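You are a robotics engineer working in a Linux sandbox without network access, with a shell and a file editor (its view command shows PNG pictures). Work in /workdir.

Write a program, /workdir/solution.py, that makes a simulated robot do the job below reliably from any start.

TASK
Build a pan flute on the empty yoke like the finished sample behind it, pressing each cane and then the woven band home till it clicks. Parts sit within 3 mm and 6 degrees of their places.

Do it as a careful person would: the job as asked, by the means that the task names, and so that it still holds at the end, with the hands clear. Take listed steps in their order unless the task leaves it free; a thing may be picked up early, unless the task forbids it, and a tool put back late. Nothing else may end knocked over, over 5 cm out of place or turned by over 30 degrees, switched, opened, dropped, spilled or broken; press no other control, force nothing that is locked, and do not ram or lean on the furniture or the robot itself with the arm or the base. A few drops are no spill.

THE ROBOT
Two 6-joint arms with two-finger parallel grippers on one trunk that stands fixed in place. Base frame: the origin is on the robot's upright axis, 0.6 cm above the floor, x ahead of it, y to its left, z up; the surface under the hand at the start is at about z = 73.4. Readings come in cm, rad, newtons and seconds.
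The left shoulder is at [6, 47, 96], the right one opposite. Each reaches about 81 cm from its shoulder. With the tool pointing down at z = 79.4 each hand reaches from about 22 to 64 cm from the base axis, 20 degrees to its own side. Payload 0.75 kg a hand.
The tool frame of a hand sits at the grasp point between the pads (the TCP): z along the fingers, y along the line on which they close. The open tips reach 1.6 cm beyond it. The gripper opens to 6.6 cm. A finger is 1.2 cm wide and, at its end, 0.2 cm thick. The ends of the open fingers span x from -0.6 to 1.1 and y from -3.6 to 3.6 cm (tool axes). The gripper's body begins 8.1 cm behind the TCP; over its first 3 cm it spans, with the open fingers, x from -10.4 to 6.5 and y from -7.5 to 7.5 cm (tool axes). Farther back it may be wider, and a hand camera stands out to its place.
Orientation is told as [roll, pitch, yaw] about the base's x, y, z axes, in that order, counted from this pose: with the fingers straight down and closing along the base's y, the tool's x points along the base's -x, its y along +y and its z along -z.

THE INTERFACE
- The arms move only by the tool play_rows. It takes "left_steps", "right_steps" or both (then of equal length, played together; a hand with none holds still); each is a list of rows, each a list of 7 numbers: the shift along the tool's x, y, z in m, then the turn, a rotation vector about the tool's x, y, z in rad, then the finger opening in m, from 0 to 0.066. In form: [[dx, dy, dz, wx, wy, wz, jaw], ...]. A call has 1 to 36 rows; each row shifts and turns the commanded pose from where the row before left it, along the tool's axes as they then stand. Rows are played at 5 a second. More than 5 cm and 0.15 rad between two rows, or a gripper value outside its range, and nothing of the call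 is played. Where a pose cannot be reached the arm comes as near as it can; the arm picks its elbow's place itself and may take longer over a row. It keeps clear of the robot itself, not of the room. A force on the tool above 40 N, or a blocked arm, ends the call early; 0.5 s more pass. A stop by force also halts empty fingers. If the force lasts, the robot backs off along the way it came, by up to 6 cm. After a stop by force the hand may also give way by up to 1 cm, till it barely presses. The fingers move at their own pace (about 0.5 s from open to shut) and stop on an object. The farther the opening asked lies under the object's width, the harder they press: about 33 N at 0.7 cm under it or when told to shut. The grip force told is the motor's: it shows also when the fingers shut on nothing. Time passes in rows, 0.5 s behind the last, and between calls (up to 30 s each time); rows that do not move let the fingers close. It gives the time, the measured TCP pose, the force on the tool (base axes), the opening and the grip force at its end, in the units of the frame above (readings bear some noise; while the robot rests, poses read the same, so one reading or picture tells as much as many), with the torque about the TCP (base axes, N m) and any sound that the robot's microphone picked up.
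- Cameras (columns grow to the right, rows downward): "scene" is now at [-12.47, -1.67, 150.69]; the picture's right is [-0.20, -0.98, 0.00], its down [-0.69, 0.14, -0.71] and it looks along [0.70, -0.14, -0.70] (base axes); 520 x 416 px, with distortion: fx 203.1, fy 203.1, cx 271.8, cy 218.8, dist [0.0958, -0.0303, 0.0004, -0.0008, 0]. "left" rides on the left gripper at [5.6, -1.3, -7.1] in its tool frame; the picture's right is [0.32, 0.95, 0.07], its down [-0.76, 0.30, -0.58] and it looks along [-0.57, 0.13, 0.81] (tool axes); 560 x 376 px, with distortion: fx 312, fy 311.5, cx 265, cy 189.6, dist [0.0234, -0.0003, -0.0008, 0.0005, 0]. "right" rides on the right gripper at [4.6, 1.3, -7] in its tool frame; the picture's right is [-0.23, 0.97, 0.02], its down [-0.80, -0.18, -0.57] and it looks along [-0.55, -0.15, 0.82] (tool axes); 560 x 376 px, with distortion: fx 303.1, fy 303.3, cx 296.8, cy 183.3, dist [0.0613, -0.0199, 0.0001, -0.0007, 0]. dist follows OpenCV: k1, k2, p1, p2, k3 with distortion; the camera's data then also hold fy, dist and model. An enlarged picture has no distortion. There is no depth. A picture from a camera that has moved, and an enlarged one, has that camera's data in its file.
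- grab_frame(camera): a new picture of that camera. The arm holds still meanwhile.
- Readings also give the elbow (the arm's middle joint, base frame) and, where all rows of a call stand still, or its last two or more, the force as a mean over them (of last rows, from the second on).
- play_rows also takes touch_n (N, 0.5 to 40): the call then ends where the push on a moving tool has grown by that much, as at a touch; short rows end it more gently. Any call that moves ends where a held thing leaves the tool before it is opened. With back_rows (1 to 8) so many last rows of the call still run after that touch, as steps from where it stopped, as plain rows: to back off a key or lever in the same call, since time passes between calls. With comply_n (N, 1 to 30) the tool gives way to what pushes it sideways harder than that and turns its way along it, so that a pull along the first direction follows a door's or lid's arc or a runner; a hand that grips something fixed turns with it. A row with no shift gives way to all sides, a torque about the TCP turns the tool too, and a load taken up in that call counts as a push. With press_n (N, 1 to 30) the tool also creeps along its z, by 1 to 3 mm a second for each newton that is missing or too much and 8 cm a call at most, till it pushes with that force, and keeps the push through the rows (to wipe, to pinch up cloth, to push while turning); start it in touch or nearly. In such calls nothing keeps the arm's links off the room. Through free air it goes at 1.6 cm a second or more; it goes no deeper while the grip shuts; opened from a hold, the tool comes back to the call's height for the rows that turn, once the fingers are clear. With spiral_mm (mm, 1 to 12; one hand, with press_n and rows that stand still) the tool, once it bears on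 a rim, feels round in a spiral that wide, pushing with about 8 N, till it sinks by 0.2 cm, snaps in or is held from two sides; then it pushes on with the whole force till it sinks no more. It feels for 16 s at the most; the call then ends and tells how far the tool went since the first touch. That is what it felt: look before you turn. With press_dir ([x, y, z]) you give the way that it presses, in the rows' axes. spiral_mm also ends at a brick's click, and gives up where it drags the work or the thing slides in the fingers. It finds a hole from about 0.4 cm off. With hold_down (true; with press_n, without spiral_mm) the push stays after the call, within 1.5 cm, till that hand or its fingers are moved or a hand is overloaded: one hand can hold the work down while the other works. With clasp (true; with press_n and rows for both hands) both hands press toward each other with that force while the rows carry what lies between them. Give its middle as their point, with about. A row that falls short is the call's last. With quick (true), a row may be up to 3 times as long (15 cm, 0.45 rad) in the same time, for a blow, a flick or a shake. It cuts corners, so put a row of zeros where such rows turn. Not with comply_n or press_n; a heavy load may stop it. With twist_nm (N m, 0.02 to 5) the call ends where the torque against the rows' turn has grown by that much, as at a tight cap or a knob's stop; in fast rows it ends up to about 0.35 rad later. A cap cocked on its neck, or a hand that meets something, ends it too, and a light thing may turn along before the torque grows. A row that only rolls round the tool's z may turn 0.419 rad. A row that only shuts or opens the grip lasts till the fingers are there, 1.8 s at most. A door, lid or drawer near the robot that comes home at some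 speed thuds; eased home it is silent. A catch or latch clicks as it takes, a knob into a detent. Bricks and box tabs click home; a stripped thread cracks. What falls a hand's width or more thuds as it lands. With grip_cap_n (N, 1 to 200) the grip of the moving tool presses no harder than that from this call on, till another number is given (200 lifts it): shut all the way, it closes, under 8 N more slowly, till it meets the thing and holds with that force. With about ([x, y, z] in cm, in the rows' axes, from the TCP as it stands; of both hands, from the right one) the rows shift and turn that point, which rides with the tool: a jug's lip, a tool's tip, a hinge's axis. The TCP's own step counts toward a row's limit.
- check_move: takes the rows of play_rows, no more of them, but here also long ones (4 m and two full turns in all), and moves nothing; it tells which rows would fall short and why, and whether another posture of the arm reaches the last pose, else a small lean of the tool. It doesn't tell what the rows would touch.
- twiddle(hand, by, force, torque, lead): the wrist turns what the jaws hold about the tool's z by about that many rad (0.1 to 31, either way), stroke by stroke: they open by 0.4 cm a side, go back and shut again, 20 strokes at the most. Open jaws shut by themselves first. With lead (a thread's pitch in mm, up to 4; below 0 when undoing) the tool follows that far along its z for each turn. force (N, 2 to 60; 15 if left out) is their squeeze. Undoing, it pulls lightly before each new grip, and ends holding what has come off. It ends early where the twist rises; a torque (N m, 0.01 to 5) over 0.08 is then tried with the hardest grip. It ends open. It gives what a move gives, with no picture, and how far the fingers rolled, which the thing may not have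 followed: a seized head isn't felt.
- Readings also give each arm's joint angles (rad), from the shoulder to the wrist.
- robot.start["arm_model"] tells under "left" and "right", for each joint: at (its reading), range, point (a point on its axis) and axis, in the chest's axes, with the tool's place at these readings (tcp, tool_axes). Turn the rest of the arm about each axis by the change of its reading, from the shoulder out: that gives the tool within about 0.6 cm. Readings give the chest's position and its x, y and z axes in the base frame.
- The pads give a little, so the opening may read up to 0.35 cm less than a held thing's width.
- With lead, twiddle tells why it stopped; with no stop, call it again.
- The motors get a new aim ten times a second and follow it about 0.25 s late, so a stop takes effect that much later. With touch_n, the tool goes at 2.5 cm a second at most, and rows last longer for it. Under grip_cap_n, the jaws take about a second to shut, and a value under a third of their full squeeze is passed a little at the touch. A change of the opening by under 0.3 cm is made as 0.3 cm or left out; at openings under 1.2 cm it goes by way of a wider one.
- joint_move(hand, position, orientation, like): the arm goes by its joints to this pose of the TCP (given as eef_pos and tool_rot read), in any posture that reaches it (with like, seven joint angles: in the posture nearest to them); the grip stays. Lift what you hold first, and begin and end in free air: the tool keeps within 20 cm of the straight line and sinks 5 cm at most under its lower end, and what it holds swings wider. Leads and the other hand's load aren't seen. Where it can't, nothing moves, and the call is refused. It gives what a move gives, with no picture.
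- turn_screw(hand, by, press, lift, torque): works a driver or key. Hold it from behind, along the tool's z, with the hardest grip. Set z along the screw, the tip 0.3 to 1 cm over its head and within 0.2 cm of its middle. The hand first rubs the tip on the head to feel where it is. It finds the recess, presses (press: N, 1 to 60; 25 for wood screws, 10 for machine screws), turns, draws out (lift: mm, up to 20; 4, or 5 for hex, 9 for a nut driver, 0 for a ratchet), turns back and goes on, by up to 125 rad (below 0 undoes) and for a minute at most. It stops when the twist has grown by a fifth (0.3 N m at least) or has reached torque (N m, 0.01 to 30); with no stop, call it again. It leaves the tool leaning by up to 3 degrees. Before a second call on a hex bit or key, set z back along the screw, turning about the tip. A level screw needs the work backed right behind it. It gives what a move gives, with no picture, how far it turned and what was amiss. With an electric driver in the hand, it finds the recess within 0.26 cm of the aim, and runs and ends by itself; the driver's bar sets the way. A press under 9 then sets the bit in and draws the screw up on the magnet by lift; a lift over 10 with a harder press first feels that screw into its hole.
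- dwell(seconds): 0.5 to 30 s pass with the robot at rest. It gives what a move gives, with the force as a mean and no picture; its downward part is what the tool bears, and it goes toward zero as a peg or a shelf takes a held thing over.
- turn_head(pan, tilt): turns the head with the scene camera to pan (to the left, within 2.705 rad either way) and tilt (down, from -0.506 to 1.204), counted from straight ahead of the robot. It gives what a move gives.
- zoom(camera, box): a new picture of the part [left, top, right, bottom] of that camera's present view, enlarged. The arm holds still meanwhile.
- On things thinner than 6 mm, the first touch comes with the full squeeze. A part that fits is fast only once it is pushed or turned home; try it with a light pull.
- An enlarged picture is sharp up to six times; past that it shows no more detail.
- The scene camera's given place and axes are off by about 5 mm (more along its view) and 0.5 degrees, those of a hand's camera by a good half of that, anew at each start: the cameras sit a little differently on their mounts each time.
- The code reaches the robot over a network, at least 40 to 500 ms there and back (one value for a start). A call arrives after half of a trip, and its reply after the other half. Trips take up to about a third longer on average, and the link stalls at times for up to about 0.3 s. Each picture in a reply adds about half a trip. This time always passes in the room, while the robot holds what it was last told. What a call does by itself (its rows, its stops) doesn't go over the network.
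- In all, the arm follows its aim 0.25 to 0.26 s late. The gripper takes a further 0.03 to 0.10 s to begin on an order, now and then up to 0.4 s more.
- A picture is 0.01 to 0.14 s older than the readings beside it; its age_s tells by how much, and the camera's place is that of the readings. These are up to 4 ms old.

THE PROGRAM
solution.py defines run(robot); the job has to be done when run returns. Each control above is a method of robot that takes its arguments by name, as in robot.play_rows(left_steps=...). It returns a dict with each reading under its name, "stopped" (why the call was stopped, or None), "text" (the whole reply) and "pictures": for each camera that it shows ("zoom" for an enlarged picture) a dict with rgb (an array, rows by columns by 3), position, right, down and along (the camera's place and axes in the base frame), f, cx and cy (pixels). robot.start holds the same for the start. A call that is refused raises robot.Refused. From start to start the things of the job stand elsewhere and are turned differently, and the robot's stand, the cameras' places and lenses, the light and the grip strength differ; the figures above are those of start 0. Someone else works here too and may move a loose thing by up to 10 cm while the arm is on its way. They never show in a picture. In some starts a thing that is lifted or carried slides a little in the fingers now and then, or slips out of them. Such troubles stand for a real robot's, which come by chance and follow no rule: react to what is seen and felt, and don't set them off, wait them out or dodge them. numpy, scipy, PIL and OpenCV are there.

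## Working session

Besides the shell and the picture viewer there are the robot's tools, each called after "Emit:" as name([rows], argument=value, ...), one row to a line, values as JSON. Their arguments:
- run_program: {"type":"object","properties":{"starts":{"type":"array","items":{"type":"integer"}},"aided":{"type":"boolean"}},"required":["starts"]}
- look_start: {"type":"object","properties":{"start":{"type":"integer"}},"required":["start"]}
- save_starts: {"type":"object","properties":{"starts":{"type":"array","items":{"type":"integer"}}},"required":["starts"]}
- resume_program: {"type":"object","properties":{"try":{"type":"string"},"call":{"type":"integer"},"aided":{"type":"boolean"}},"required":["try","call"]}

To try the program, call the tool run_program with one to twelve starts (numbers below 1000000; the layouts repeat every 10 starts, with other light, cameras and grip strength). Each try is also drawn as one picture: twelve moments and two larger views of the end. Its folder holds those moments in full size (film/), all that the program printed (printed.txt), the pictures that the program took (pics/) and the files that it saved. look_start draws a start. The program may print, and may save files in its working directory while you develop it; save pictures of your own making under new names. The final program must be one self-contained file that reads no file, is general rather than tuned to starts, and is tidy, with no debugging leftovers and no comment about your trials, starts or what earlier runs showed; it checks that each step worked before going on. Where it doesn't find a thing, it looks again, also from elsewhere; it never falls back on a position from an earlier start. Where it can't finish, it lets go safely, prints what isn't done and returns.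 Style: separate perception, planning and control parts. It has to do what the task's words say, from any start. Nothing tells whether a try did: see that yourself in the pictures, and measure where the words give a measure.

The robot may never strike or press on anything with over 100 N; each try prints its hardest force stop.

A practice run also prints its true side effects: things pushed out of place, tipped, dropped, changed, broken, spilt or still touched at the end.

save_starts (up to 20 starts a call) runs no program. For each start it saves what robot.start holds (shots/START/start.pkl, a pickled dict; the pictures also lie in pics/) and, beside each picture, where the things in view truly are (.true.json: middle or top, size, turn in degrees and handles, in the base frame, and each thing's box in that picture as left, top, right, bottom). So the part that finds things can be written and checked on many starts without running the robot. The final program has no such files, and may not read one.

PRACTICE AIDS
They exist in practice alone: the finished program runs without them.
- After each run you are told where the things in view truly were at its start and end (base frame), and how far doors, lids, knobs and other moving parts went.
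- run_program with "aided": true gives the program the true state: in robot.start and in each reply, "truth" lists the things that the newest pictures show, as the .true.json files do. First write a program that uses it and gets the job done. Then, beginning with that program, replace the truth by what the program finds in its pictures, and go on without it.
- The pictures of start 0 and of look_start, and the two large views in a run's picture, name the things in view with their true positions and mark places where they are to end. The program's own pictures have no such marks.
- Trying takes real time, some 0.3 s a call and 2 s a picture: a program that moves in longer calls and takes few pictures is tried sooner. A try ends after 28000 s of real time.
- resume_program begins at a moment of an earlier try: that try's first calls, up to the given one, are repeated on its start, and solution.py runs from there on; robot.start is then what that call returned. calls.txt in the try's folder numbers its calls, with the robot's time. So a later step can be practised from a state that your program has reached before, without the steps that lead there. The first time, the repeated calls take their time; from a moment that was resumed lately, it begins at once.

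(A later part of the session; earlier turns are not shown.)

```bash
cd /workdir && cat src/00_head.py src/10_parts.py src/15_hand.py
```

```text
"""Builds a pan flute: seven canes go into the yoke, then the woven band goes over them.

Lengths are in cm, angles in rad and forces in N. A pose is a 4 x 4 matrix in the base frame.
"""
import functools
import itertools
import re

import cv2
import numpy as np
from scipy.optimize import linear_sum_assignment
from scipy.spatial.transform import Rotation

# ======================================================================================
# Geometry
# ======================================================================================

X, Y, Z = np.eye(3)
DEG = np.pi / 180


def unit(v):
    return v / np.maximum(np.linalg.norm(v, axis=-1, keepdims=True), 1e-12)


def spin(vector):
    return Rotation.from_rotvec(vector).as_matrix()


def spin_of(matrix):
    return Rotation.from_matrix(matrix).as_rotvec()


def angle_between(a, b):
    return float(np.arccos(np.clip(unit(a) @ unit(b), -1, 1)))


def align(a, b):
    """The smallest rotation that turns direction a into direction b."""
    return spin(unit(np.cross(a, b)) * angle_between(a, b))


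def pose(place=(0, 0, 0), axes=np.eye(3)):
    result = np.eye(4)
    result[:3, :3], result[:3, 3] = axes, place
    return result


def inverse(frame):
    return pose(-frame[:3, :3].T @ frame[:3, 3], frame[:3, :3].T)


def carry(frame, points):
    return np.asarray(points, float) @ frame[:3, :3].T + frame[:3, 3]


def raised(frame, height):
    return pose(height * Z) @ frame


def offset(a, b):
    """The shift and the turn that lead from pose a to pose b, in base axes."""
    return np.r_[b[:3, 3] - a[:3, 3], spin_of(b[:3, :3] @ a[:3, :3].T)]


def turn_about(point, axes):
    """The motion that applies a rotation about a fixed point."""
    return pose(point - axes @ point, axes)


def skew(v):
    return np.cross(np.eye(3), v)


class Shape:
    """A rigid body in its own frame.

    boxes: (low corner, high corner); posts: upright cones (x, y, z0, z1, r0, r1);
    rings: level circles on its surface (x, y, z, r); lines: other edges (from, to).
    """

    def __init__(self, boxes=(), posts=(), rings=(), lines=(), spacing=0.3):
        self.boxes = [(np.minimum(a, b), np.maximum(a, b)) for a, b in boxes]
        self.posts, self.spacing = list(posts), spacing
        lines, rims = list(lines), []
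        for low, high in self.boxes:
            corners = np.array(list(itertools.product(*zip(low, high))))
            lines += [(corners[i], corners[i | bit])
                      for i in range(8) for bit in (1, 2, 4) if not i & bit]
        for x, y, z0, z1, r0, r1 in self.posts:
            rims += [rim for rim in ((x, y, z0, r0), (x, y, z1, r1)) if rim not in rims]
        self.edges = [self._line(*line) for line in lines] + [self._ring(*rim) for rim in rims]
        self.rings = [self._ring(*ring) for ring in rings]
        self.points = np.vstack(self.edges)[:, :3]
        self.low, self.high = self.points.min(0), self.points.max(0)
        self.length = (self.high - self.low).max()

    def _line(self, a, b):
        a, b = np.array(a, float), np.array(b, float)
        count = max(1, round(np.linalg.norm(b - a) / self.spacing))
        steps = (np.arange(count)[:, None] + 0.5) / count
        return np.hstack([a + steps * (b - a), np.tile(unit(b - a), (count, 1))])

    def _ring(self, x, y, z, r):
        turns = np.linspace(0, 2 * np.pi, max(10, round(7 * r / self.spacing)), endpoint=False)
        outward = np.column_stack([np.cos(turns), np.sin(turns), 0 * turns])
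        return np.hstack([(x, y, z) + r * outward, np.cross(Z, outward)])

    def outline(self, eye):
        """Points on all edges and silhouettes for an eye there, and their directions."""
        edges = self.edges + [ring for ring in self.rings if abs(unit(eye - ring[0, :3])[2]) > 0.25]
        for x, y, z0, z1, r0, r1 in self.posts:
            slope = (r1 - r0) / (z1 - z0)
            cosine = (r0 + slope * (eye[2] - z0)) / max(np.hypot(eye[0] - x, eye[1] - y), 1e-6)
            for side in (-1, 1) if abs(cosine) < 1 else ():
                turn = np.arctan2(eye[1] - y, eye[0] - x) + side * np.arccos(cosine)
                outward = np.array([np.cos(turn), np.sin(turn), 0])
                edges.append(self._line((x, y, z0) + r0 * outward, (x, y, z1) + r1 * outward))
        return np.hsplit(np.vstack(edges), 2)

    def hides(self, points, eye, skin=0.015):
        """Which of the points the body hides from the eye."""
        ray = eye - points
        ray[np.abs(ray) < 1e-9] = 1e-9
        hidden = np.zeros(len(points), bool)

        def crosses(low, high):
            a, b = (low + skin - points) / ray, (high - skin - points) / ray
            return np.maximum(np.minimum(a, b).max(1), 0) < np.minimum(np.maximum(a, b).min(1), 1)

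        if not crosses(self.low, self.high).any():
            return hidden
        for box in self.boxes:
            hidden |= crosses(*box)
        for x, y, z0, z1, r0, r1 in self.posts:
            a, b = (z0 + skin - points[:, 2]) / ray[:, 2], (z1 - skin - points[:, 2]) / ray[:, 2]
            enter, leave = np.maximum(np.minimum(a, b), 0), np.minimum(np.maximum(a, b), 1)
            slope = (r1 - r0) / (z1 - z0)
            offset, radius = points[:, :2] - (x, y), r0 - skin + slope * (points[:, 2] - z0)
            square = (ray[:, :2] ** 2).sum(1) - (slope * ray[:, 2]) ** 2
            linear = (offset * ray[:, :2]).sum(1) - radius * slope * ray[:, 2]
            constant = (offset ** 2).sum(1) - radius ** 2
            for t in (enter, leave, np.clip(-linear / (square + 1e-12), enter, leave)):
                hidden |= (enter < leave) & ((square * t + 2 * linear) * t + constant < 0)
        return hidden

    def distance(self, points):
        """How far each point lies outside the body; negative inside."""
        gaps = [np.maximum(low - points, points - high) for low, high in self.boxes]
        for x, y, z0, z1, r0, r1 in self.posts:
            gaps.append(np.column_stack([np.hypot(points[:, 0] - x, points[:, 1] - y) - max(r0, r1),
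                                         np.maximum(z0 - points[:, 2], points[:, 2] - z1)]))
        return np.min([np.linalg.norm(np.maximum(gap, 0), axis=1) + np.minimum(gap.max(1), 0)
                       for gap in gaps], axis=0)


class Body:
    """A shape at a pose."""

    def __init__(self, shape, frame=None, name=""):
        self.shape, self.frame, self.name = shape, frame, name

    def at(self, frame):
        return Body(self.shape, frame, self.name)

    @property
    def middle(self):
        return carry(self.frame, (self.shape.low + self.shape.high) / 2)

    @property
    def corners(self):
        return carry(self.frame, list(itertools.product(*zip(self.shape.low, self.shape.high))))

    @property
    def axis(self):
        """The direction in which the body is longest."""
        return self.frame[:3, (self.shape.high - self.shape.low).argmax()]

    def spine(self, count=9):
        """Points along the body's axis, and its radius round them."""
        _, radius, half = np.sort(self.shape.high - self.shape.low) / 2
        return self.middle + np.linspace(-1, 1, count)[:, None] * (half - 0.6 * radius) * self.axis, radius

    def hides(self, points, eye):
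        local = inverse(self.frame)
        return self.shape.hides(carry(local, points), carry(local, eye))

    def distance(self, points):
        return self.shape.distance(carry(inverse(self.frame), points))


# ======================================================================================
# The parts. Their frames have x along the row of holes, from wide to narrow, and z up.
# ======================================================================================

CANE_NAMES = ("red", "orange", "yellow", "green", "teal", "blue", "purple")
CANE_LENGTHS = (16.5, 14.7, 13.1, 12.3, 11.0, 9.8, 8.7)
CANE_RADII = (0.95, 0.91, 0.87, 0.83, 0.79, 0.75, 0.71)
HOLES = (-6.36, -4.0, -1.72, 0.48, 2.6, 4.64, 6.6)
COLLAR_LOW, COLLAR_HIGH, CANE_SEAT, BAND_SEAT = 3.6, 4.3, 0.88, 5.25
YOKE_LOW, YOKE_TOP, PEG_X = 3.1, 4.4, 8.5
BAND_HEIGHT, BAND_WIDTH, BAND_STRIPES = 1.6, 3.0, (0.2, 0.36, 1.24, 1.4)
RACK_TOP, RACK_FLOOR, RACK_PITCH = 2.6, 0.5, 5.2
SEAT_GAP, SEAT_TILT = 0.3, 6 * DEG
SIDES = (-1, 1)

STAND = Shape(
    boxes=[((-13, -3.5, 0), (13, 3.5, 0.68))]
    + [((s * 7.92, -2.38, 0.68), (s * 10.5, 2.38, YOKE_LOW)) for s in SIDES]
    + [((s * 9.6, -2.38, YOKE_LOW), (s * 10.5, 2.38, 4.1)) for s in SIDES]
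    + [((s * 7.92, t * 1.6, YOKE_LOW), (s * 9.6, t * 2.38, 4.1)) for s in SIDES for t in SIDES],
    rings=[(s * 11.9, 0, 0.68, 0.38) for s in SIDES])
YOKE = Shape(
    boxes=[((-9.5, -1.49, YOKE_LOW), (9.5, 1.49, YOKE_TOP))],
    posts=[(s * PEG_X, 0, *part) for s in SIDES for part in
           ((YOKE_TOP, 5.1, 0.64, 0.64), (5.1, 6.05, 0.34, 0.34), (6.05, 6.3, 0.34, 0.15))],
    rings=[(x, 0, YOKE_TOP, r + 0.03) for x, r in zip(HOLES, CANE_RADII)], spacing=0.22)
RACK = Shape(boxes=[((-10.5, -2.5, 0), (10.5, 2.5, RACK_TOP))],
             rings=[(s * 9.7, s * 1.7, RACK_TOP, 0.38) for s in SIDES])
BAND = Shape(
    boxes=[((-9.5, -BAND_WIDTH / 2, 0), (9.5, BAND_WIDTH / 2, BAND_HEIGHT))],
    rings=[(x, 0, z, r + 0.055) for x, r in zip(HOLES, CANE_RADII) for z in (0, BAND_HEIGHT)]
    + [(s * PEG_X, 0, z, 0.37) for s in SIDES for z in (0, BAND_HEIGHT)],
    lines=[[(end * 9.4, s * BAND_WIDTH / 2, z) for end in SIDES] for s in SIDES for z in BAND_STRIPES],
    spacing=0.22)
CANES = [Shape(posts=[(0, 0, 0, COLLAR_LOW, r, r),
                      (0, 0, COLLAR_LOW, COLLAR_HIGH, r + 0.2, r + 0.2),
                      (0, 0, COLLAR_HIGH, length - 0.24, r, r),
                      (0, 0, length - 0.24, length, r, r - 0.22)], spacing=0.15)
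         for length, r in zip(CANE_LENGTHS, CANE_RADII)]


# ======================================================================================
# The robot: the gripper in its tool frame, and the deck under the arms in the chest's
# ======================================================================================

OPEN = 6.6
PINCH = np.array([0.3, 0.0, 0.8])  # where a part is held
TIP = np.array([0.82, 0.0, 1.6])  # the lowest corner of the fingers when the hand leans
# Cross-sections of a finger: z, least x, greatest x, inner and outer face beyond the opening.
FINGER = np.array([(1.6, -0.14, 0.82, 0.0, 0.25), (-1.4, -1.2, 1.44, 0.28, 1.49),
                   (-4.3, -2.5, 2.1, 0.65, 2.8), (-5.5, -3.0, 3.1, 0.8, 2.9),
                   (-7.2, -2.1, 2.1, 0.9, 2.9)])
PALM = [((-2.1, -7.5, -10.2), (3.1, 7.5, -7.2)), ((-3.8, -1.6, -13.6), (1.4, 1.6, -8.6)),
        ((-11.4, -2.6, -14.2), (-3.8, 2.6, -9.6)), ((-2.8, -2.8, -20.0), (2.8, 2.8, -13.6))]
FOREARM = Shape(posts=[(0, 0, -3, 33, 3.5, 3.5)], spacing=3)
DECK = Shape(boxes=[((-30, -58, -30), (17.7, 58, -12.7))], spacing=10)


def finger_section(z):
    return [np.interp(-z, -FINGER[:, 0], FINGER[:, k]) for k in range(1, 5)]


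def finger_points(jaw, side, levels):
    return np.array([(x, side * (jaw / 2 + y), z) for z in levels
                     for cut in [finger_section(z)] for x in cut[:2] for y in cut[2:]])


def fingertip_shape(jaw):
    """The edges of the fingertips that stand out in the hand's own camera."""
    lines = []
    for side in SIDES:
        corners = finger_points(jaw - 0.03, side, FINGER[:2, 0])
        lines += [corners[[0, 2]], corners[[3, 7]], corners[[0, 4]]]
    return Shape(lines=lines, spacing=0.1)


@functools.cache
def hand_shape(jaw, camera):
    """Boxes round the fingers, the palm and a camera at that place."""
    boxes = PALM + [(np.subtract(camera, 1.0), np.add(camera, 1.0))]
    for front, back in itertools.pairwise((1.6, 0.8, 0.0, -1.4, -3.0, -4.5, -7.2)):
        low, high, _, outer = finger_section(max(back, -5.5))
        inner = finger_section(front)[2]
        boxes += [((low, side * (jaw / 2 + inner), back), (high, side * (jaw / 2 + outer), front))
                  for side in SIDES]
    return Shape(boxes, spacing=1.2)
```

```bash
cd /workdir && cat src/20_fit.py src/40_kin.py
```

```text
# ======================================================================================
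# Perception: laying the edges of known shapes on pictures
# ======================================================================================

class View:
    """An undistorted picture with its camera.

    blind: marks the pixels that tell nothing; screens: the bodies that may hide others in it.
    """

    BINS = 12

    def __init__(self, picture):
        self.focal = np.array([picture["f"], picture.get("fy", picture["f"])], float)
        self.centre = np.array([picture["cx"], picture["cy"]], float)
        axes = np.column_stack([picture[axis] for axis in ("right", "down", "along")])
        self.frame = pose(picture["position"], spin(spin_of(axes)))
        self.rgb = np.asarray(picture["rgb"], np.float32)
        self.size = np.array(self.rgb.shape[1::-1])
        self.lens = np.array(picture.get("dist", np.zeros(5)), float)
        if self.lens.any():
            matrix = np.diag([*self.focal, 1.0])
            matrix[:2, 2] = self.centre
            maps = cv2.initUndistortRectifyMap(matrix, self.lens, None, matrix,
                                               self.rgb.shape[1::-1], cv2.CV_32FC1)
            self.rgb = cv2.remap(self.rgb, *maps, cv2.INTER_CUBIC, borderMode=cv2.BORDER_REPLICATE)
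        self.smooth = cv2.GaussianBlur(self.rgb, (0, 0), 0.9)
        self.slopes = [cv2.Scharr(self.smooth, -1, *order) / 32 for order in ((1, 0), (0, 1))]
        strength = np.sqrt((self.slopes[0] ** 2 + self.slopes[1] ** 2).sum(2))
        self.faint = float(np.clip(3.5 * np.percentile(strength, 35), 2.5, 7.0))
        self.blind, self.screens = np.zeros(self.rgb.shape[:2], np.uint8), []
        self._gaps = None

    @property
    def eye(self):
        return self.frame[:3, 3]

    def project(self, points):
        local = (points - self.eye) @ self.frame[:3, :3]
        return self.centre + self.focal * local[..., :2] / np.maximum(local[..., 2:], 0.3)

    def raw_pixels(self, points):
        """Where the points lie in the camera's own, distorted picture."""
        flat = np.clip((self.project(points) - self.centre) / self.focal, -1.4, 1.4)
        r2 = (flat ** 2).sum(-1, keepdims=True)
        return self.centre + self.focal * flat * (1 + self.lens[0] * r2 + self.lens[1] * r2 ** 2)

    def cells(self, pixels):
        whole = np.clip(np.rint(pixels), 0, self.size - 1).astype(int)
        return whole[..., 1], whole[..., 0]

    def faces(self, points):
        return self.shows(self.project(points)) & ((points - self.eye) @ self.frame[:3, 2] > 2)

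    def shows(self, pixels):
        inside = ((pixels > 3) & (pixels < self.size - 4)).all(-1)
        return inside & (self.blind[self.cells(pixels)] == 0)

    @staticmethod
    def sample(image, pixels):
        return cv2.remap(image, pixels.astype(np.float32), None, cv2.INTER_CUBIC)

    def edge_gaps(self):
        """For each direction, the distance of each pixel from an edge that runs that way."""
        if self._gaps is None:
            dx, dy = self.slopes
            xx, yy, xy = (dx * dx).sum(2), (dy * dy).sum(2), (dx * dy).sum(2)
            across, strength = 0.5 * np.arctan2(2 * xy, xx - yy), 50 * np.sqrt(xx + yy)
            edges = cv2.Canny(np.int16(strength * np.cos(across)), np.int16(strength * np.sin(across)),
                              50 * self.faint, 90 * self.faint, L2gradient=True) > 0
            edges &= self.blind == 0
            edges[[0, -1]] = edges[:, [0, -1]] = False
            runs = (np.abs(np.cos(across - k * np.pi / self.BINS)) < 0.3 for k in range(self.BINS))
            self._gaps = np.array([cv2.distanceTransform(np.uint8(~(edges & run)), cv2.DIST_L2, 3)
                                   for run in runs])
            self._gaps[:, [0, -1]] = self._gaps[:, :, [0, -1]] = 99
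        return self._gaps

    def edges_near(self, pixels, normals, reach):
        """Offset along each normal to the likeliest edge within reach, and how clear it is."""
        steps = np.arange(-np.ceil(reach) - 1, np.ceil(reach) + 1.1, 0.5)
        track = pixels[:, None] + steps[:, None] * normals[:, None]
        profile = np.linalg.norm(sum(self.sample(slope, track) * normals[:, None, [k]]
                                     for k, slope in enumerate(self.slopes)), axis=2)
        before, here, after = profile[:, :-2], profile[:, 1:-1], profile[:, 2:]
        peaks = (here >= before) & (here > after) & (here > self.faint)
        clarity = peaks * here / (here + self.faint)
        best = np.arange(len(pixels)), (clarity * np.exp(-(steps[1:-1] / reach) ** 2)).argmax(1)
        bend = np.minimum(before[best] - 2 * here[best] + after[best], -1e-6)
        fine = np.clip(0.25 * (before[best] - after[best]) / bend, -0.5, 0.5)
        return steps[1:-1][best[1]] + fine, clarity[best]


class Doubt:
    """How far a pose may be off: the covariance of a shift and a turn about a pivot."""

    def __init__(self, pivot, shift, turn, axes=np.eye(3)):
        self.pivot = np.array(pivot, float)
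        root = np.kron(np.eye(2), axes) * np.r_[np.ones(3) * shift, np.ones(3) * turn]
        self.spread = root @ root.T + 1e-10 * np.eye(6)

    def __add__(self, other):
        lever = np.eye(6)
        lever[:3, 3:] = skew(other.pivot - self.pivot)
        total = Doubt(self.pivot, 0, 0)
        total.spread = self.spread + lever @ other.spread @ lever.T
        return total

    def motion(self, step):
        return pose(step[:3]) @ turn_about(self.pivot, spin(step[3:]))


class Fit:
    """Finds the rigid motion that lays the edges of some bodies on those in the views.

    motion: what takes the bodies from where they were expected to where they are seen.
    counts, support: for each view, how many edge points show and what share was found.
    """

    def __init__(self, bodies, views, doubt, tries=4000):
        self.bodies, self.views, self.doubt = bodies, views, doubt
        starts = [np.zeros(6)] + (self._search(tries) if tries else [])
        rough = max((self._settle(step, (5, 3, 2)) for step in starts), key=lambda found: found[0])
        self.score, self.step, self.support = self._settle(rough[1], (2.5, 1.8, 1.5))
        self.motion = doubt.motion(self.step)
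        self.frame = self.motion @ bodies[0].frame
        self.counts = [len(self._visible(view, self.step)[0]) for view in views]

    def holds(self, share, count=40):
        """Whether that many edge points show, and that share of them was found."""
        return sum(self.counts) >= count and np.dot(self.support, self.counts) > share * sum(self.counts)

    def _visible(self, view, step):
        """Edge points and directions, before the motion, that the view shows after it."""
        motion = self.doubt.motion(step)
        moved = [body.at(motion @ body.frame) for body in self.bodies]
        outlines = [body.shape.outline(carry(inverse(body.frame), view.eye)) for body in moved]
        points = np.vstack([carry(body.frame, p) for body, (p, _) in zip(moved, outlines)])
        runs = np.vstack([t @ body.frame[:3, :3].T for body, (_, t) in zip(moved, outlines)])
        keep = view.faces(points)
        points, runs = points[keep], runs[keep]
        for body in moved + [screen for screen in view.screens if screen not in self.bodies]:
            keep = ~body.hides(points, view.eye)
            points, runs = points[keep], runs[keep]
        return carry(inverse(motion), points), runs @ motion[:3, :3]

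    def _search(self, tries):
        """A few distinct motions that fit roughly, by annealed random search."""
        random = np.random.default_rng(0)
        root = np.linalg.cholesky(self.doubt.spread)
        samples, stiffness = [], np.zeros((6, 6))
        for view in self.views:
            points, runs = self._visible(view, np.zeros(6))
            if len(points) < 8:
                continue
            _, normals, rates = self._linearise(view, points, runs, np.zeros(6))
            bins = np.rint(np.arctan2(-normals[:, 0], normals[:, 1]) / np.pi * View.BINS).astype(int) % View.BINS
            rare_first = np.argsort(random.random(len(bins)) * np.bincount(bins)[bins])
            pick = rare_first[:np.clip(len(bins) // 3, 60, 220)]
            samples.append((view, points[pick] - self.doubt.pivot, bins[pick]))
            stiffness += root.T @ rates[pick].T @ rates[pick] @ root / len(pick)
        if not samples:
            return []

        def merit(draws, blur):
            steps = draws @ root.T
            turns = spin(steps[:, 3:]).transpose(0, 2, 1)
            total = -0.002 * (draws ** 2).sum(1)
            for view, arms, bins in samples:
                cells = view.cells(view.project(arms @ turns + self.doubt.pivot + steps[:, None, :3]))
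                gaps = np.minimum(view.edge_gaps()[(bins, *cells)], 99)
                total += (1 / (1 + (gaps / blur) ** 2)).mean(1) / len(samples)
            return total

        def leaders(draws, blur, count):
            draws, kept = draws[np.argsort(-merit(draws, blur))], []
            while len(draws) and len(kept) < count:
                kept.append(draws[0])
                apart = draws - draws[0]
                draws = draws[((apart @ stiffness) * apart).sum(1) > blur ** 2]
            return np.array(kept)

        best = leaders(1.2 * random.normal(size=(tries, 6)), 5.0, 60)
        for reach, blur, count in ((4.0, 4.0, 30), (2.5, 3.0, 12), (1.3, 2.0, 4)):
            wobble = np.linalg.cholesky(np.linalg.inv(stiffness / reach ** 2 + 3 * np.eye(6)))
            draws = np.repeat(best, 1200 // len(best), axis=0)
            draws += random.normal(size=draws.shape) @ wobble.T
            best = leaders(np.vstack([best, draws]), blur, count)
        return list(best @ root.T)

    def _linearise(self, view, points, runs, step):
        """Pixels and normals of edge points, and their travel per unit of further motion."""
        motion = self.doubt.motion(step)
        points, runs = carry(motion, points), runs @ motion[:3, :3].T
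        pixels = view.project(points)
        normals = unit(view.project(points + 0.01 * runs) - pixels)[:, ::-1] * (-1, 1)
        rates = np.column_stack([((view.project(points + 1e-3 * axis) - pixels) * normals).sum(1)
                                 for axis in (X, Y, Z)]) / 1e-3
        arms = points - self.doubt.pivot - step[:3]
        return pixels, normals, np.hstack([rates, np.cross(arms, rates)])

    def _settle(self, step, reaches):
        """Robust least squares on the distances to the nearest edges."""
        prior = np.linalg.inv(self.doubt.spread)
        edges = [self._visible(view, step) for view in self.views]
        for reach in np.repeat(reaches, 3):
            stiffness, pull, support = prior.copy(), -prior @ step, []
            for view, (points, runs) in zip(self.views, edges):
                if len(points) < 8:
                    support.append(0.0)
                    continue
                pixels, normals, rates = self._linearise(view, points, runs, step)
                offsets, clarity = view.edges_near(pixels, normals, reach)
                near = np.maximum(1 - (offsets / reach) ** 2, 0) * view.shows(pixels)
                weights = clarity * near ** 2
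                stiffness += rates.T @ (weights[:, None] * rates)
                pull += rates.T @ (weights * offsets)
                support.append(float(np.mean(near * np.minimum(1.4 * clarity, 1))))
            change = np.linalg.solve(stiffness, pull)
            step = np.r_[step[:3] + change[:3], spin_of(spin(change[3:]) @ spin(step[3:]))]
        return np.mean(support) - 0.002 * step @ prior @ step, step, support


def score(fit):
    return fit.score


# ======================================================================================
# Planning: the arms' kinematics
# ======================================================================================

JOINTS = [0, 1, 3, 4, 5, 6]  # the third of the seven readings is a fixed joint
TOOL_DOWN = np.diag([-1.0, 1.0, -1.0])


def turn_onto(axis, a, b):
    """The angle about the axis that takes a toward b."""
    return np.arctan2(axis @ np.cross(a, b), a @ b - (a @ axis) * (b @ axis))


class Linkage:
    """One arm: waist, shoulder, elbow and a wrist whose three axes meet in a point.

    flaws: the errors of the six joints' zeros, then the shift and the turn of the arm's foot.
    """

    def __init__(self, model, chest):
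        self.flaws, self.foot = np.zeros(12), np.eye(4)
        self.flaw_spread = np.diag(np.repeat((0.012, 0.04, 0.8, 0.006), 3) ** 2)
        self.limits = np.array(model["range"])[JOINTS]
        self.points = carry(chest, np.array(model["point"])[JOINTS])
        self.axes = unit(np.array(model["axis"])[JOINTS]) @ chest[:3, :3].T
        self.tool = chest @ pose(model["tcp"], spin(spin_of(np.transpose(model["tool_axes"]))))
        self.tool, self.points, self.axes = self.links(-np.array(model["at"])[JOINTS])
        self.shoulder = self.points[1]

    def links(self, q):
        """The tool's pose, and a point on each joint's axis and its direction."""
        motion, points, axes = self.foot, [], []
        for point, axis, turn in zip(self.points, self.axes, spin(self.axes * (q + self.flaws[:6])[:, None])):
            points.append(carry(motion, point))
            axes.append(motion[:3, :3] @ axis)
            motion = motion @ turn_about(point, turn)
        return motion @ self.tool, np.array(points), np.array(axes)

    def forward(self, q):
        return self.links(q)[0]

    def jacobian(self, q):
        tool, points, axes = self.links(q)
        return np.vstack([np.cross(axes, tool[:3, 3] - points).T, axes.T])

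    def posture(self, tool):
        """The joint angles for this pose with the elbow up and the wrist bent forward, or None."""
        axes, upper, fore = self.axes, self.points[2] - self.shoulder, self.points[4] - self.points[2]
        motion = inverse(self.foot) @ tool @ inverse(self.tool)
        wrist = carry(motion, self.points[4]) - self.shoulder
        lengths = np.linalg.norm([upper, fore], axis=1)
        cosine = (wrist @ wrist - lengths @ lengths) / (2 * lengths.prod())
        if abs(cosine) >= 1:
            return None
        waist = turn_onto(axes[0], X, wrist)
        elbow = turn_onto(axes[2], fore, upper) + np.arccos(cosine)
        lift = turn_onto(axes[1], upper + spin(axes[2] * elbow) @ fore, spin(-axes[0] * waist) @ wrist)
        first, second, third = spin(axes[:3] * [[waist], [lift], [elbow]])
        rest = (first @ second @ third).T @ motion[:3, :3]
        roll = turn_onto(axes[3], np.cross(axes[4], self.tool[:3, 2]), rest @ self.tool[:3, 2])
        rest = spin(-axes[3] * roll) @ rest
        bend = turn_onto(axes[4], axes[5], rest @ axes[5])
        twist = turn_onto(axes[5], axes[4], spin(-axes[4] * bend) @ rest @ axes[4])
        q = np.array([waist, lift, elbow, roll, bend, twist]) - self.flaws[:6]
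        if self.leeway(q) <= 0:
            return None
        return q + np.linalg.solve(self.jacobian(q), offset(self.forward(q), tool))

    def leeway(self, q):
        """How far the posture is from a joint's stop, a straight elbow or a straight wrist."""
        return min((q - self.limits[:, 0]).min(), (self.limits[:, 1] - q).min(),
                   q[2] - 0.38, q[4] - 0.15)

    def _flaw_rates(self, q):
        lever = np.eye(6)
        lever[:3, 3:] = skew(self.shoulder - self.forward(q)[:3, 3])
        return np.hstack([self.jacobian(q), lever])

    def doubt(self, q):
        """How far the tool may be from where this model puts it."""
        doubt, rates = Doubt(self.forward(q)[:3, 3], 0.18, 0.4 * DEG), self._flaw_rates(q)
        doubt.spread += rates @ self.flaw_spread @ rates.T
        return doubt

    def learn(self, q, tool):
        """A Kalman update of the flaws by where the tool was seen in this posture."""
        rates = self._flaw_rates(q)
        gain = self.flaw_spread @ rates.T @ np.linalg.inv(self.doubt(q).spread)
        self.flaws += gain @ offset(self.forward(q), tool)
        self.flaw_spread -= gain @ rates @ self.flaw_spread
        self.foot = pose(self.flaws[6:9]) @ turn_about(self.shoulder, spin(self.flaws[9:]))
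```

```bash
cd /workdir && cat src/50_plan.py; cat dev/pulls.py dev/t_x.py dev/x_conf.py dev/x_body.py dev/t_all.py
```

```text
# ======================================================================================
# Planning: grips, viewpoints and routes
# ======================================================================================

STAND_OFF, LIFT, AMPLE = 5.0, 4.5, 4.0
GRIP_ROOM, RELEASE_ROOM = 2.0, 0.7
ASTRIDE = 2.1  # an opening that passes the canes and still meets the band


def hold_at(point, lean, heading=0.0, pinch=PINCH):
    """A hand that pinches the point with level jaws, leaning back from upright, its camera below."""
    return pose(point, spin(heading * Z) @ spin(-lean * Y) @ TOOL_DOWN) @ pose(-pinch)


class Planner:
    """Chooses poses by a rating that is 1 with ample room and 0 at a touch or a joint's stop."""

    def __init__(self, bench, arms):
        self.bench, self.arms = bench, arms

    def clearance(self, arm, q, jaw, things, load=None, ground=True):
        """The least gap from the arm in this posture to the things, the table and the deck."""
        tool, joints, _ = arm.linkage.links(q)
        hand = Body(arm.shape(jaw), tool @ arm.error)
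        balls = [(carry(hand.frame, hand.shape.points), 0.04 * np.linalg.norm(hand.shape.points - TIP, axis=1)),
                 (np.linspace(joints[2], joints[4], 9), 4.5)]
        if load:
            balls.append(load.at(hand.frame @ arm.held).spine())
        points = np.vstack([centres for centres, _ in balls])
        radii = np.concatenate([np.broadcast_to(radius, len(centres)) for centres, radius in balls])
        heights = np.minimum(points[:, 2] - self.bench.table, self.bench.deck.distance(points) - 1)
        gap = (heights - radii).min() if ground else AMPLE
        for body in things:
            size = np.linalg.norm(body.shape.high - body.shape.low) / 2
            near = np.linalg.norm(points - body.middle, axis=1) < size + radii + min(gap, AMPLE)
            if near.any():
                spine, radius = body.spine()
                gap = min(gap, (body.distance(points[near]) - radii[near]).min())
                if radius < 1.2:
                    gap = min(gap, hand.distance(spine).min() - radius + 0.2)
        return min(gap, AMPLE)

    def rate(self, arm, hands, jaw, but=(), floor=0.0):
        """The worst rating of these poses of the hand; it gives up once that is under the floor."""
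        postures, rating = [], 1.0
        for hand in hands:
            postures.append(arm.posture(hand))
            rating = -1.0 if postures[-1] is None else min(rating, arm.linkage.leeway(postures[-1]) / 0.35)
            if rating <= floor:
                return rating
        for q in postures:
            rating = min(rating, self.clearance(arm, q, jaw, self.bench.things(but)) / 0.8)
            if rating <= floor:
                break
        return rating

    @staticmethod
    def hidden(part, eye, screens):
        """The share of the part that the screens hide from the eye."""
        points = carry(part.frame, part.shape.outline(carry(inverse(part.frame), eye))[0][::9])
        return np.any([screen.hides(points, eye) for screen in screens], axis=0).mean()

    def turns(self, part, frame):
        """The poses of a part that cannot be told from this one."""
        if part is self.bench.band:
            return [frame]
        if lies(frame):
            across = unit(np.cross(Z, frame[:3, 2]))
            axes, turns = np.column_stack([np.cross(across, frame[:3, 2]), across, frame[:3, 2]]), (0, 10, -10, 20, -20)
        else:
            axes, turns = align(Z, frame[:3, 2]) @ self.bench.yoke.frame[:3, :3], range(0, 360, 10)
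        return [pose(frame[:3, 3], axes @ spin(turn * DEG * Z)) for turn in turns]

    def holds(self, part, frame):
        """Poses of a hand on the part that rests so, in the part's frame, the most favoured first."""
        if part is self.bench.band:
            return [hold_at((side * x, 0, 1.15), lean * DEG, (side > 0) * np.pi, PINCH + 0.15 * Z)
                    for x in (3.0, 5.0, 7.0, 8.5, 0.0) for lean in (35, 42, 25, 47, 5) for side in SIDES]
        heights = sorted({min(height, part.shape.high[2] - 1.2) for height in (7.8, 10.5)})
        if lies(frame):
            return [hold_at(height * Z, lean * DEG, 0, PINCH + 0.3 * Z)
                    for height in heights + [5.5, 2.0] for lean in (70, 60, 80, 52, 92, 105, 120, 132)]
        return [hold_at(height * Z, lean * DEG) for height in heights for lean in (60, 70, 50)]

    def taking(self, arm, part, frame, hold):
        """The best pose of the hand to take the part there by this hold, with its rating."""
        best = 0.0, None
        for turned in self.turns(part, frame):
            hand = turned @ hold
            hands = [raised(hand, 0.45), hand @ pose(-STAND_OFF * Z), raised(hand, 5)]
            rating = self.rate(arm, hands, girth(part) + GRIP_ROOM, [part], best[0])
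            if rating > best[0]:
                hidden = self.hidden(part.at(frame), (hands[1] @ arm.camera)[:3, 3], self.bench.things([part]))
                rating *= (1 - 0.03 * np.abs(arm.posture(hands[0])[3])) * (1 - 0.8 * hidden)
                best = max(best, (rating, hand), key=lambda option: option[0])
        return best

    def placing(self, arm, part, frame, hold, start):
        """The best turn of the part to bring it down there from the start posture, with its rating."""
        best = 0.0, None
        threaded = part is self.bench.band and frame[2, 3] > self.bench.table + YOKE_TOP
        for turned in self.turns(part, frame):
            hand = turned @ hold
            hands = [raised(hand, rise) for rise in ((0, 6, 14) if threaded else (0.45, 6))]
            rating = self.rate(arm, hands + [hand @ pose(-3 * Z)], girth(part) + RELEASE_ROOM, [part], best[0])
            if rating > best[0]:
                hidden = self.hidden(part.at(frame), self.bench.head, [Body(arm.shape(girth(part)), hand)])
                rating *= (1 - 0.5 * hidden) * (1 - 0.03 * np.abs(arm.posture(hands[0]) - start).max())
                best = max(best, (rating, turned), key=lambda option: option[0])
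        return best

    def transfer(self, arm, part, source, goal, enough=0.6):
        """The hand's pose to take the part at the source so that it can go to the goal, rated."""
        best = 0.0, None
        for hold in self.holds(part, source):
            rating, hand = self.taking(arm, part, source, hold)
            if rating > best[0]:
                rating = min(rating, self.placing(arm, part, goal, hold, arm.posture(raised(hand, 0.45)))[0])
                best = max(best, (rating, hand), key=lambda option: option[0])
            if best[0] > enough:
                break
        return best

    def pressing(self, arm, part, jaw):
        """The best pose to push a part down, on a cane's top or on the band astride a cane, with its rating."""
        best, axes = (0.0, None), self.bench.yoke.frame[:3, :3]
        spots, step = (HOLES[1:-1], 180) if part is self.bench.band else ((0,), 10)
        for x, lean, heading in itertools.product(spots, (45, 60, 30, 70), range(0, 360, step)):
            hand = pose(carry(part.frame, (x, 0, part.shape.high[2])), axes) @ hold_at(0, lean * DEG, heading * DEG, TIP)
            hands = [raised(hand, rise) for rise in (0.9, 3.0)]
            rating = self.rate(arm, hands, jaw, floor=best[0])
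            if rating > best[0]:
                rating *= (1 - 0.03 * np.abs(arm.posture(hands[0]) - arm.q).max()) * (1 - 0.12 * abs(x))
                best = max(best, (rating, hand), key=lambda option: option[0])
        return best

    def way_out(self, arm, hand, way):
        """The first pose from this one on along that way in which the load and the shut fingers are clear."""
        for _ in range(8):
            q, onward = arm.posture(hand), pose(2 * way) @ hand
            if q is None or arm.posture(onward) is None \
                    or self.clearance(arm, q, 0.0, self.bench.things([arm.load]), arm.load) > 0.7:
                break
            hand = onward
        return hand

    def free_spots(self, part):
        """Poses for the part on the bare table before the yoke, where both arms may reach it."""
        stand = self.bench.stand.frame
        if part is self.bench.band:
            rests = [pose(axes=spin(turn * DEG * Z)) for turn in (0, 30, -30, 60, -60, 90, -90)]
        else:
            rests = [np.eye(4)] + [pose(axes=spin(turn * DEG * Z)) @ lying(part) for turn in (-45, -135)]
        for rest, ahead, aside in itertools.product(rests, (-14, -19), (0, 8, -8, 16, -16)):
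            spot = part.at(pose(carry(stand, ahead * Y) * (1, 0.4, 1) + aside * Y, stand[:3, :3]) @ rest)
            if min(body.distance(spot.spine()[0]).min() for body in self.bench.things([part])) > 5:
                yield spot.frame

    def set_aside(self, arm):
        """A free spot where the load can be put down by the present grip."""
        for spot in self.free_spots(arm.load):
            if self.placing(arm, arm.load, spot, inverse(arm.held), arm.q)[0] > 0.1:
                return spot
        raise Trouble(f"there is no place to put the {arm.load.name} down")

    def relay(self, builder, part):
        """An arm, the part, the pose to take it and a spot where the builder can take it in turn."""
        best = 0.0, None
        for spot in self.free_spots(part):
            onward = self.transfer(builder, part, spot, self.bench.seat(part))[0]
            for arm in self.arms if onward > best[0] else ():
                rating, hand = self.transfer(arm, part, part.frame, spot)
                best = max(best, (min(rating, onward), (arm, part, hand, spot)), key=lambda option: option[0])
                if rating > 0.5 and onward > 0.2:
                    return best
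        return best

    def outlooks(self, arm):
        """Unlike postures, well above the bench, in which the hand's camera sees the fixtures."""
        stand = self.bench.stand
        for lean, heading, aside in ((10, 10, 20), (20, 60, 10), (50, 75, 10), (45, 5, 15),
                                     (30, 30, 25), (55, 40, 5), (5, 40, 27), (40, 90, 20)):
            target = carry(stand.frame, (-arm.side * aside, 0, 9))
            camera = hold_at(target, lean * DEG, -arm.side * heading * DEG) @ arm.camera
            for away in range(22, 45, 4):
                q = arm.posture(pose(target - away * camera[:3, 2], camera[:3, :3]) @ inverse(arm.camera))
                if q is not None and arm.linkage.leeway(q) > 0.15 \
                        and self.clearance(arm, q, OPEN, self.bench.things()) >= AMPLE:
                    yield q
                    break

    def viewpoint(self, arm, point):
        """A posture in which the hand's camera sees the point on the yoke from low and aside."""
        best, yoke = (0.0, None), self.bench.yoke
        marks = np.vstack([yoke.spine()[0] + height * Z for height in (0, 7, 14, 17)])
        for aside, away, rise in itertools.product((36, 44, 28), (27, 32, 23), (20, 28)):
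            along = yoke.frame[:3, :3] @ spin(-arm.side * aside * DEG * Z) @ spin(-rise * DEG * X) @ Y
            right = unit(np.cross(Z, along))
            camera = pose(point - away * along, np.column_stack([right, np.cross(along, right), along]))
            hand = camera @ inverse(arm.camera)
            q = arm.posture(hand)
            if q is not None:
                rating = min(1.0, arm.linkage.leeway(q) / 0.2, self.clearance(arm, q, OPEN, self.bench.things()) / 3)
                rating /= 1 + 6 * Body(arm.shape(OPEN), hand).hides(marks, self.bench.head).mean()
                best = max(best, (rating, q), key=lambda option: round(option[0], 1))
        if best[1] is None:
            raise Trouble("there is no place to watch the yoke from")
        return best[1]

    @staticmethod
    def retreats(arm, q):
        """Changes of this posture that draw the hand back along its fingers."""
        postures = [arm.linkage.posture(arm.linkage.forward(q) @ pose(-back * Z)) for back in (5, 10)]
        return [posture - q for posture in postures if posture is not None]

    def route(self, arm, goal):
        """Postures that lead to the goal clear of everything, or None."""
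        things = self.bench.things([arm.load])
        things += [body for other in self.arms if other is not arm for body in other.bodies()]

        def gap(q):
            return self.clearance(arm, q, arm.width, things, arm.load)

        ends = [(arm.linkage.forward(q)[:3, 3], gap(q)) for q in (arm.q, goal)]

        def clear(q, margin):
            place = arm.linkage.forward(q)[:3, 3]
            need = min(margin, *(room - 0.5 + margin * np.linalg.norm(place - end) / 12 for end, room in ends))
            return (q > arm.linkage.limits[:, 0]).all() and gap(q) > need

        lifts = [np.array([0, -up - back, 2 * back, 0, 0, 0]) for up in (0, 0.12, 0.25, 0.45) for back in (0, 0.2)]
        detours = sorted(itertools.product(lifts + self.retreats(arm, arm.q), lifts + self.retreats(arm, goal)),
                         key=lambda pair: np.abs(pair).sum())
        for margin, (first, last) in itertools.product((2.0, 0.8), detours):
            path = [arm.q + first, goal + last, goal]
            if ends[1][1] > 0 and all(clear(q, margin) for q in arm.paced(path, 1 + margin)):
                return path
        return None


exec(open('/workdir/dev/off.py').read())
for d in sorted(glob.glob(f'/workdir/runs/{sys.argv[1]}*')):
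    txt=open(d+'/dbg.txt').read(); U=[(int(c),n) for c,n in re.findall(r'\[(\d+)\] +urge \d\S* (\w+)',txt)]
    for k,g in itertools.groupby(enumerate(U),lambda p:p[1][0]-p[0]):
        g=[x for _,x in g]
        if len(g)<int(sys.argv[2]): continue
        z=[]
        for c in range(g[0][0]-1,g[-1][0]+1):
            job=load(f'{d[14:]}/snaps/snap_{c:03d}_a.pkl'); a=[a for a in job.arms if a.name==g[0][1]][0]; z.append(a.hand[2,3])
        G=re.findall(r'grip \w+ 0.0 -> \S+ (\S+)',txt.split(f'[{g[0][0]}]')[0])[-1]
        z=np.rint(10*(np.array(z)-z[0])).astype(int)[1:]
        print(d[-12:].replace('_start',':'),a.load.name[:3],'grip',G,'n',len(g),*z[::max(1,len(z)//10)],'end',*z[-2:])
def run(robot):
    robot=Rec(robot); S=os.getcwd().split('start')[-1].split('_')[0]
    g={}; exec(open('/workdir/dev/x_conf.py').read(),g)
    job=resume(robot,g['SNAP'][int(S)]); b=job.bench
    try: exec(open('/workdir/dev/x_body.py').read(),{**globals(),**locals()})
    except Exception: log(traceback.format_exc()[-900:]); print(traceback.format_exc()[-150:])
SNAP={10:'/workdir/runs/027_start10/snaps/snap_067_a.pkl'}
arm=job.builder
def ask(q):
    st=inverse(arm.nominal.forward(arm.aim))@arm.nominal.forward(q)
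    r=robot.check_move(right_steps=[np.r_[st[:3,3]/100,spin_of(st[:3,:3]),0.039].tolist()])
    P=carry(arm.nominal.forward(q),arm.shape(3.9).points); j=arm.nominal.links(q)[1]
    log(q,'wrist',j[4].round(),'near',P[np.hypot(*P[:,:2].T).argmin()].round(1),r['text'][:230].replace('\n',' '))

for d in ((.12,.29,-.3,-.05,.02,-.23),(.02,0,0,0,0,0),(.06,0,0,0,0,0),(0,.06,0,0,0,0)): ask(arm.aim+d)
_run=run; _J=Job.__init__; _M=Job.mount; _T=Trouble.__init__
def _ji(s,r): _J(s,r); JOB[:]=[s]
def _m(s,p): snapshot(s,p.name.split()[0]); return _M(s,p)
def _ti(s,*a): _T(s,*a); log('TROUBLE',*a)
Job.__init__=_ji; Job.mount=_m; Trouble.__init__=_ti
def run(robot):
    try: _run(Rec(robot))
    except SystemExit: pass
    except Exception: log(traceback.format_exc()[-900:]); print(traceback.format_exc()[-200:])
    log('cpu',time.process_time(),'clicks',JOB[0].link.clicks)
```

```bash
cd /workdir && python3 dev/pulls.py 030 3 2>&1 | tail -40; cat dev/dbg.py | head -80; cat dev/off.py
```

```text
030:123 red grip 33.0 n 44 0 2 5 6 8 10 12 14 16 18 20 end 20 50
030:124 red grip 33.1 n 35 0 2 23 25 26 29 29 31 33 35 36 38 end 38 39
030:124 red grip 32.6 n 9 2 2 3 3 4 4 5 34 64 end 34 64
030:124 ora grip 32.9 n 29 3 4 5 5 7 8 9 10 12 14 16 18 20 22 58 end 24 58
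030:125 red grip 30.0 n 15 6 6 8 9 10 11 13 13 16 17 17 20 21 22 54 end 22 54
030:125 ora grip 30.4 n 26 6 9 10 10 11 13 15 17 19 22 24 27 28 end 28 60
030:126 yel grip 33.3 n 11 3 6 7 8 10 11 14 15 18 21 52 end 21 52
030:127 ora grip 33.1 n 10 2 3 5 7 9 11 13 16 18 40 end 18 40
030:127 gre grip 33.0 n 12 1 2 3 5 6 8 10 12 13 16 18 41 end 18 41
030:128 yel grip 32.6 n 11 2 3 4 6 8 10 12 14 17 20 44 end 20 44
030:129 yel grip 32.5 n 42 1 3 5 6 8 11 12 14 17 19 21 end 21 52
030:133 red grip 33.1 n 37 0 1 4 5 7 9 10 12 14 16 17 19 47 end 20 47
030:135 ora grip 33.1 n 30 1 3 6 8 12 15 20 23 25 28 end 28 52
030:135 red grip 33.2 n 13 4 6 7 8 9 12 12 14 16 18 20 23 52 end 23 52
# ---- development instrumentation ----
import pickle,time,traceback
np.set_printoptions(precision=2,suppress=True,linewidth=220)
QUIET=False
import os; os.makedirs('snaps',exist_ok=True)
LOGF=open('dbg.txt','w'); NCALL=[0]
def log(*a): print(f'[{NCALL[0]}]',*a,file=LOGF); LOGF.flush()
def extra(r): return ' | '.join(l for l in r['text'].split('\n') if l and not l.startswith(('left','right','chest','head','clock')))
class Rec:
    def __init__(s,robot): s._r=robot; s.start=robot.start; s.Refused=robot.Refused; s.clock=0; s.moved=s.last=robot.start
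    def __getattr__(s,n):
        f=getattr(s._r,n)
        def g(**k):
            r=f(**k); NCALL[0]+=1; s.last=r
            if 'left_force' in r: s.moved=r
            t=r.get('truth') or []
            for x in (t.get('things',t) if isinstance(t,dict) else t): s.__dict__.setdefault('seen',{})[x['name']]=x
            if 'clock' in r: s.clock=r['clock']
            if (n in('play_rows','joint_move','dwell') or 'heard' in r['text']) and extra(r): log('   TEXT',extra(r)[:260])
            return r
        return g
def _draw(fit,k):
    v=fit.views[k]; S=2; im=cv2.resize(np.clip(v.rgb,0,255).astype('u1'),None,fx=S,fy=S,interpolation=cv2.INTER_CUBIC)
    P,T=fit._visible(v,fit.step)
    if len(P)>1:
        px,n,_=fit._linearise(v,P,T,fit.step); o,c=v.edges_near(px,n,1.5)
        for p,oo,cc in zip(px,o,c):
            q=np.rint(((p+.5)*S-.5)*8).astype(int); cv2.circle(im,(int(q[0]),int(q[1])),7,(0,255,0) if cc>0 and abs(oo)<1 else (255,0,255),-1,cv2.LINE_AA,3)
    return im[:,:,::-1]
_F=Fit.__init__; NFIT=[0]
def _init(s,*a,**k):
    import sys
    _F(s,*a,**k); who=sys._getframe(1).f_code.co_name
    if who in('<listcomp>','find_racked','find_fixtures','_fixtures','<genexpr>'): return
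    NFIT[0]+=1
    if (not QUIET and who!='_register') or min(s.support)<0.62: log('    fit',NFIT[0],who,s.bodies[0].name,len(s.bodies),'sup',np.array(s.support),s.counts,'step',s.step[:3],s.step[3:]/DEG)
    if who!='_register' or min(s.support)<0.62:
        for k in range(len(s.views)): cv2.imwrite(f'f{NFIT[0]:04d}_{k}.jpg',_draw(s,k),[cv2.IMWRITE_JPEG_QUALITY,80])
Fit.__init__=_init
def wrap(cls,name,after=None):
    f=getattr(cls,name)
    def g(s,*a,**k):
        if after is None: log('>',name,*[getattr(x,'name','') for x in a],'t=%.0f'%JOB[0].link.robot.clock if JOB else '')
        r=f(s,*a,**k)
        if after: after(s,r,*a,**k)
        return r
    setattr(cls,name,g)
JOB=[]
for _n,_f in list(vars(Job).items()):
    if callable(_f) and not _n.startswith('_') and not isinstance(_f,staticmethod) and _n not in('persist','locate','looks','back_off'): wrap(Job,_n)
def _mv(tag):
    def f(s,r,hand,*a,**k): QUIET or log('  ',tag,s.name,'miss mm',10*(s.hand-hand)[:3,3],'deg',spin_of(s.hand[:3,:3]@hand[:3,:3].T)/DEG,'F',np.round(s.link.robot.moved[s.name+'_force']),'w',s.width)
    return f
wrap(Arm,'slide',_mv('slide')); wrap(Arm,'urge',lambda s,r,h,p,w:_mv(f'urge {p}')(s,r,h))
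wrap(Arm,'grip',lambda s,r,j:log('   grip',s.name,round(j,2),'->',s.width,s.link.robot.moved[s.name+'_gripper_force']))
def _w(s,r,arm,watcher=None,*a,**k):
    m=inverse(s.bench.seat(arm.load))@arm.load.frame
    log('   WATCH mm',10*m[:3,3],'tilt',m[:2,2]/DEG,'yaw %.1f'%(np.arctan2(m[1,0],m[0,0])/DEG),'pinch',carry(inverse(arm.held),PINCH).round(1),'f',NFIT[0])
    if arm.load is s.bench.band and watcher and 'seen' in vars(s.link.robot):
        T=s.link.robot.seen; log('   TRUE',[(k[:8],T[k]['centre'],T[k].get('yaw'),T[k].get('tilt')) for k in T if any(w in k for w in('woven','red','purple'))],'est',arm.load.middle,s.bench.canes[0].middle,s.bench.canes[6].middle)
wrap(Eyes,'watch',_w)
def _t(s,r,arm,part,src,goal,*a,**k):
    if r[1] is None: log('   transfer',arm.name,part.name,'none'); return
    z=r[1][:3,2]; log('   transfer',arm.name,part.name,'%.2f'%r[0],'at',carry(inverse(src)@r[1],PINCH),'lean %.0f az %.0f'%(np.arccos(-z[2])/DEG,np.arctan2(z[1],z[0])/DEG),'q',arm.posture(r[1]))
wrap(Planner,'transfer',_t)
def snapshot(job,name):
    r=job.link.robot
    for v in job.eyes.whole.values(): v.rgb=v.smooth=v.slopes=v.blind=None
    job.link.start=None; job.link.robot=None
    class P(pickle.Pickler):
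        def persistent_id(s,o):
            for k,v in SHARED().items():
                if o is v: return k
    P(open(f'snaps/snap_{NCALL[0]:03d}_{name}.pkl','wb')).dump(job)
    job.link.start=None; job.link.robot=r
    name=='a' or log('SNAP',name)
@functools.cache
def SHARED():
    d={k:v for k,v in globals().items() if isinstance(v,(type,Shape))}; d.update({f'cane{i}':c for i,c in enumerate(CANES)}); return d
def restore(robot,data,n):
import os
os.makedirs('/tmp/off',exist_ok=True); os.chdir('/tmp/off')
exec(open('/workdir/dev/tools.py').read())
exec(open('/workdir/dev/dbg.py').read())
def log(*a): print(*a)
class Fake: clock=0
def load(pattern):
    f=sorted(glob.glob('/workdir/runs/'+pattern))[-1]; return restore(Fake(),open(f,'rb').read(),0)
def replay(run,call):
    d='/workdir/runs/'+run; job=load(f'{run}/snaps/snap_{call:03d}_*.pkl')
    calls=[l for l in open(d+'/calls.txt') if re.match(r'\s*\d+',l)]
    n=sum(('zoom' in l or 'grab_frame' in l) for l in calls if int(re.match(r'\s*(\d+)',l)[1])<=call)
    fs=sorted((f for f in glob.glob(d+'/pics/*.png') if '/000_' not in f),key=lambda f:int(os.path.basename(f).split('_')[0]))[n:]
    def call_(c,**k): p=loadpic(fs.pop(0)); return {'pictures':{'zoom':p,'left':p,'right':p,'scene':p}}
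    job.link.call=call_; return job
```

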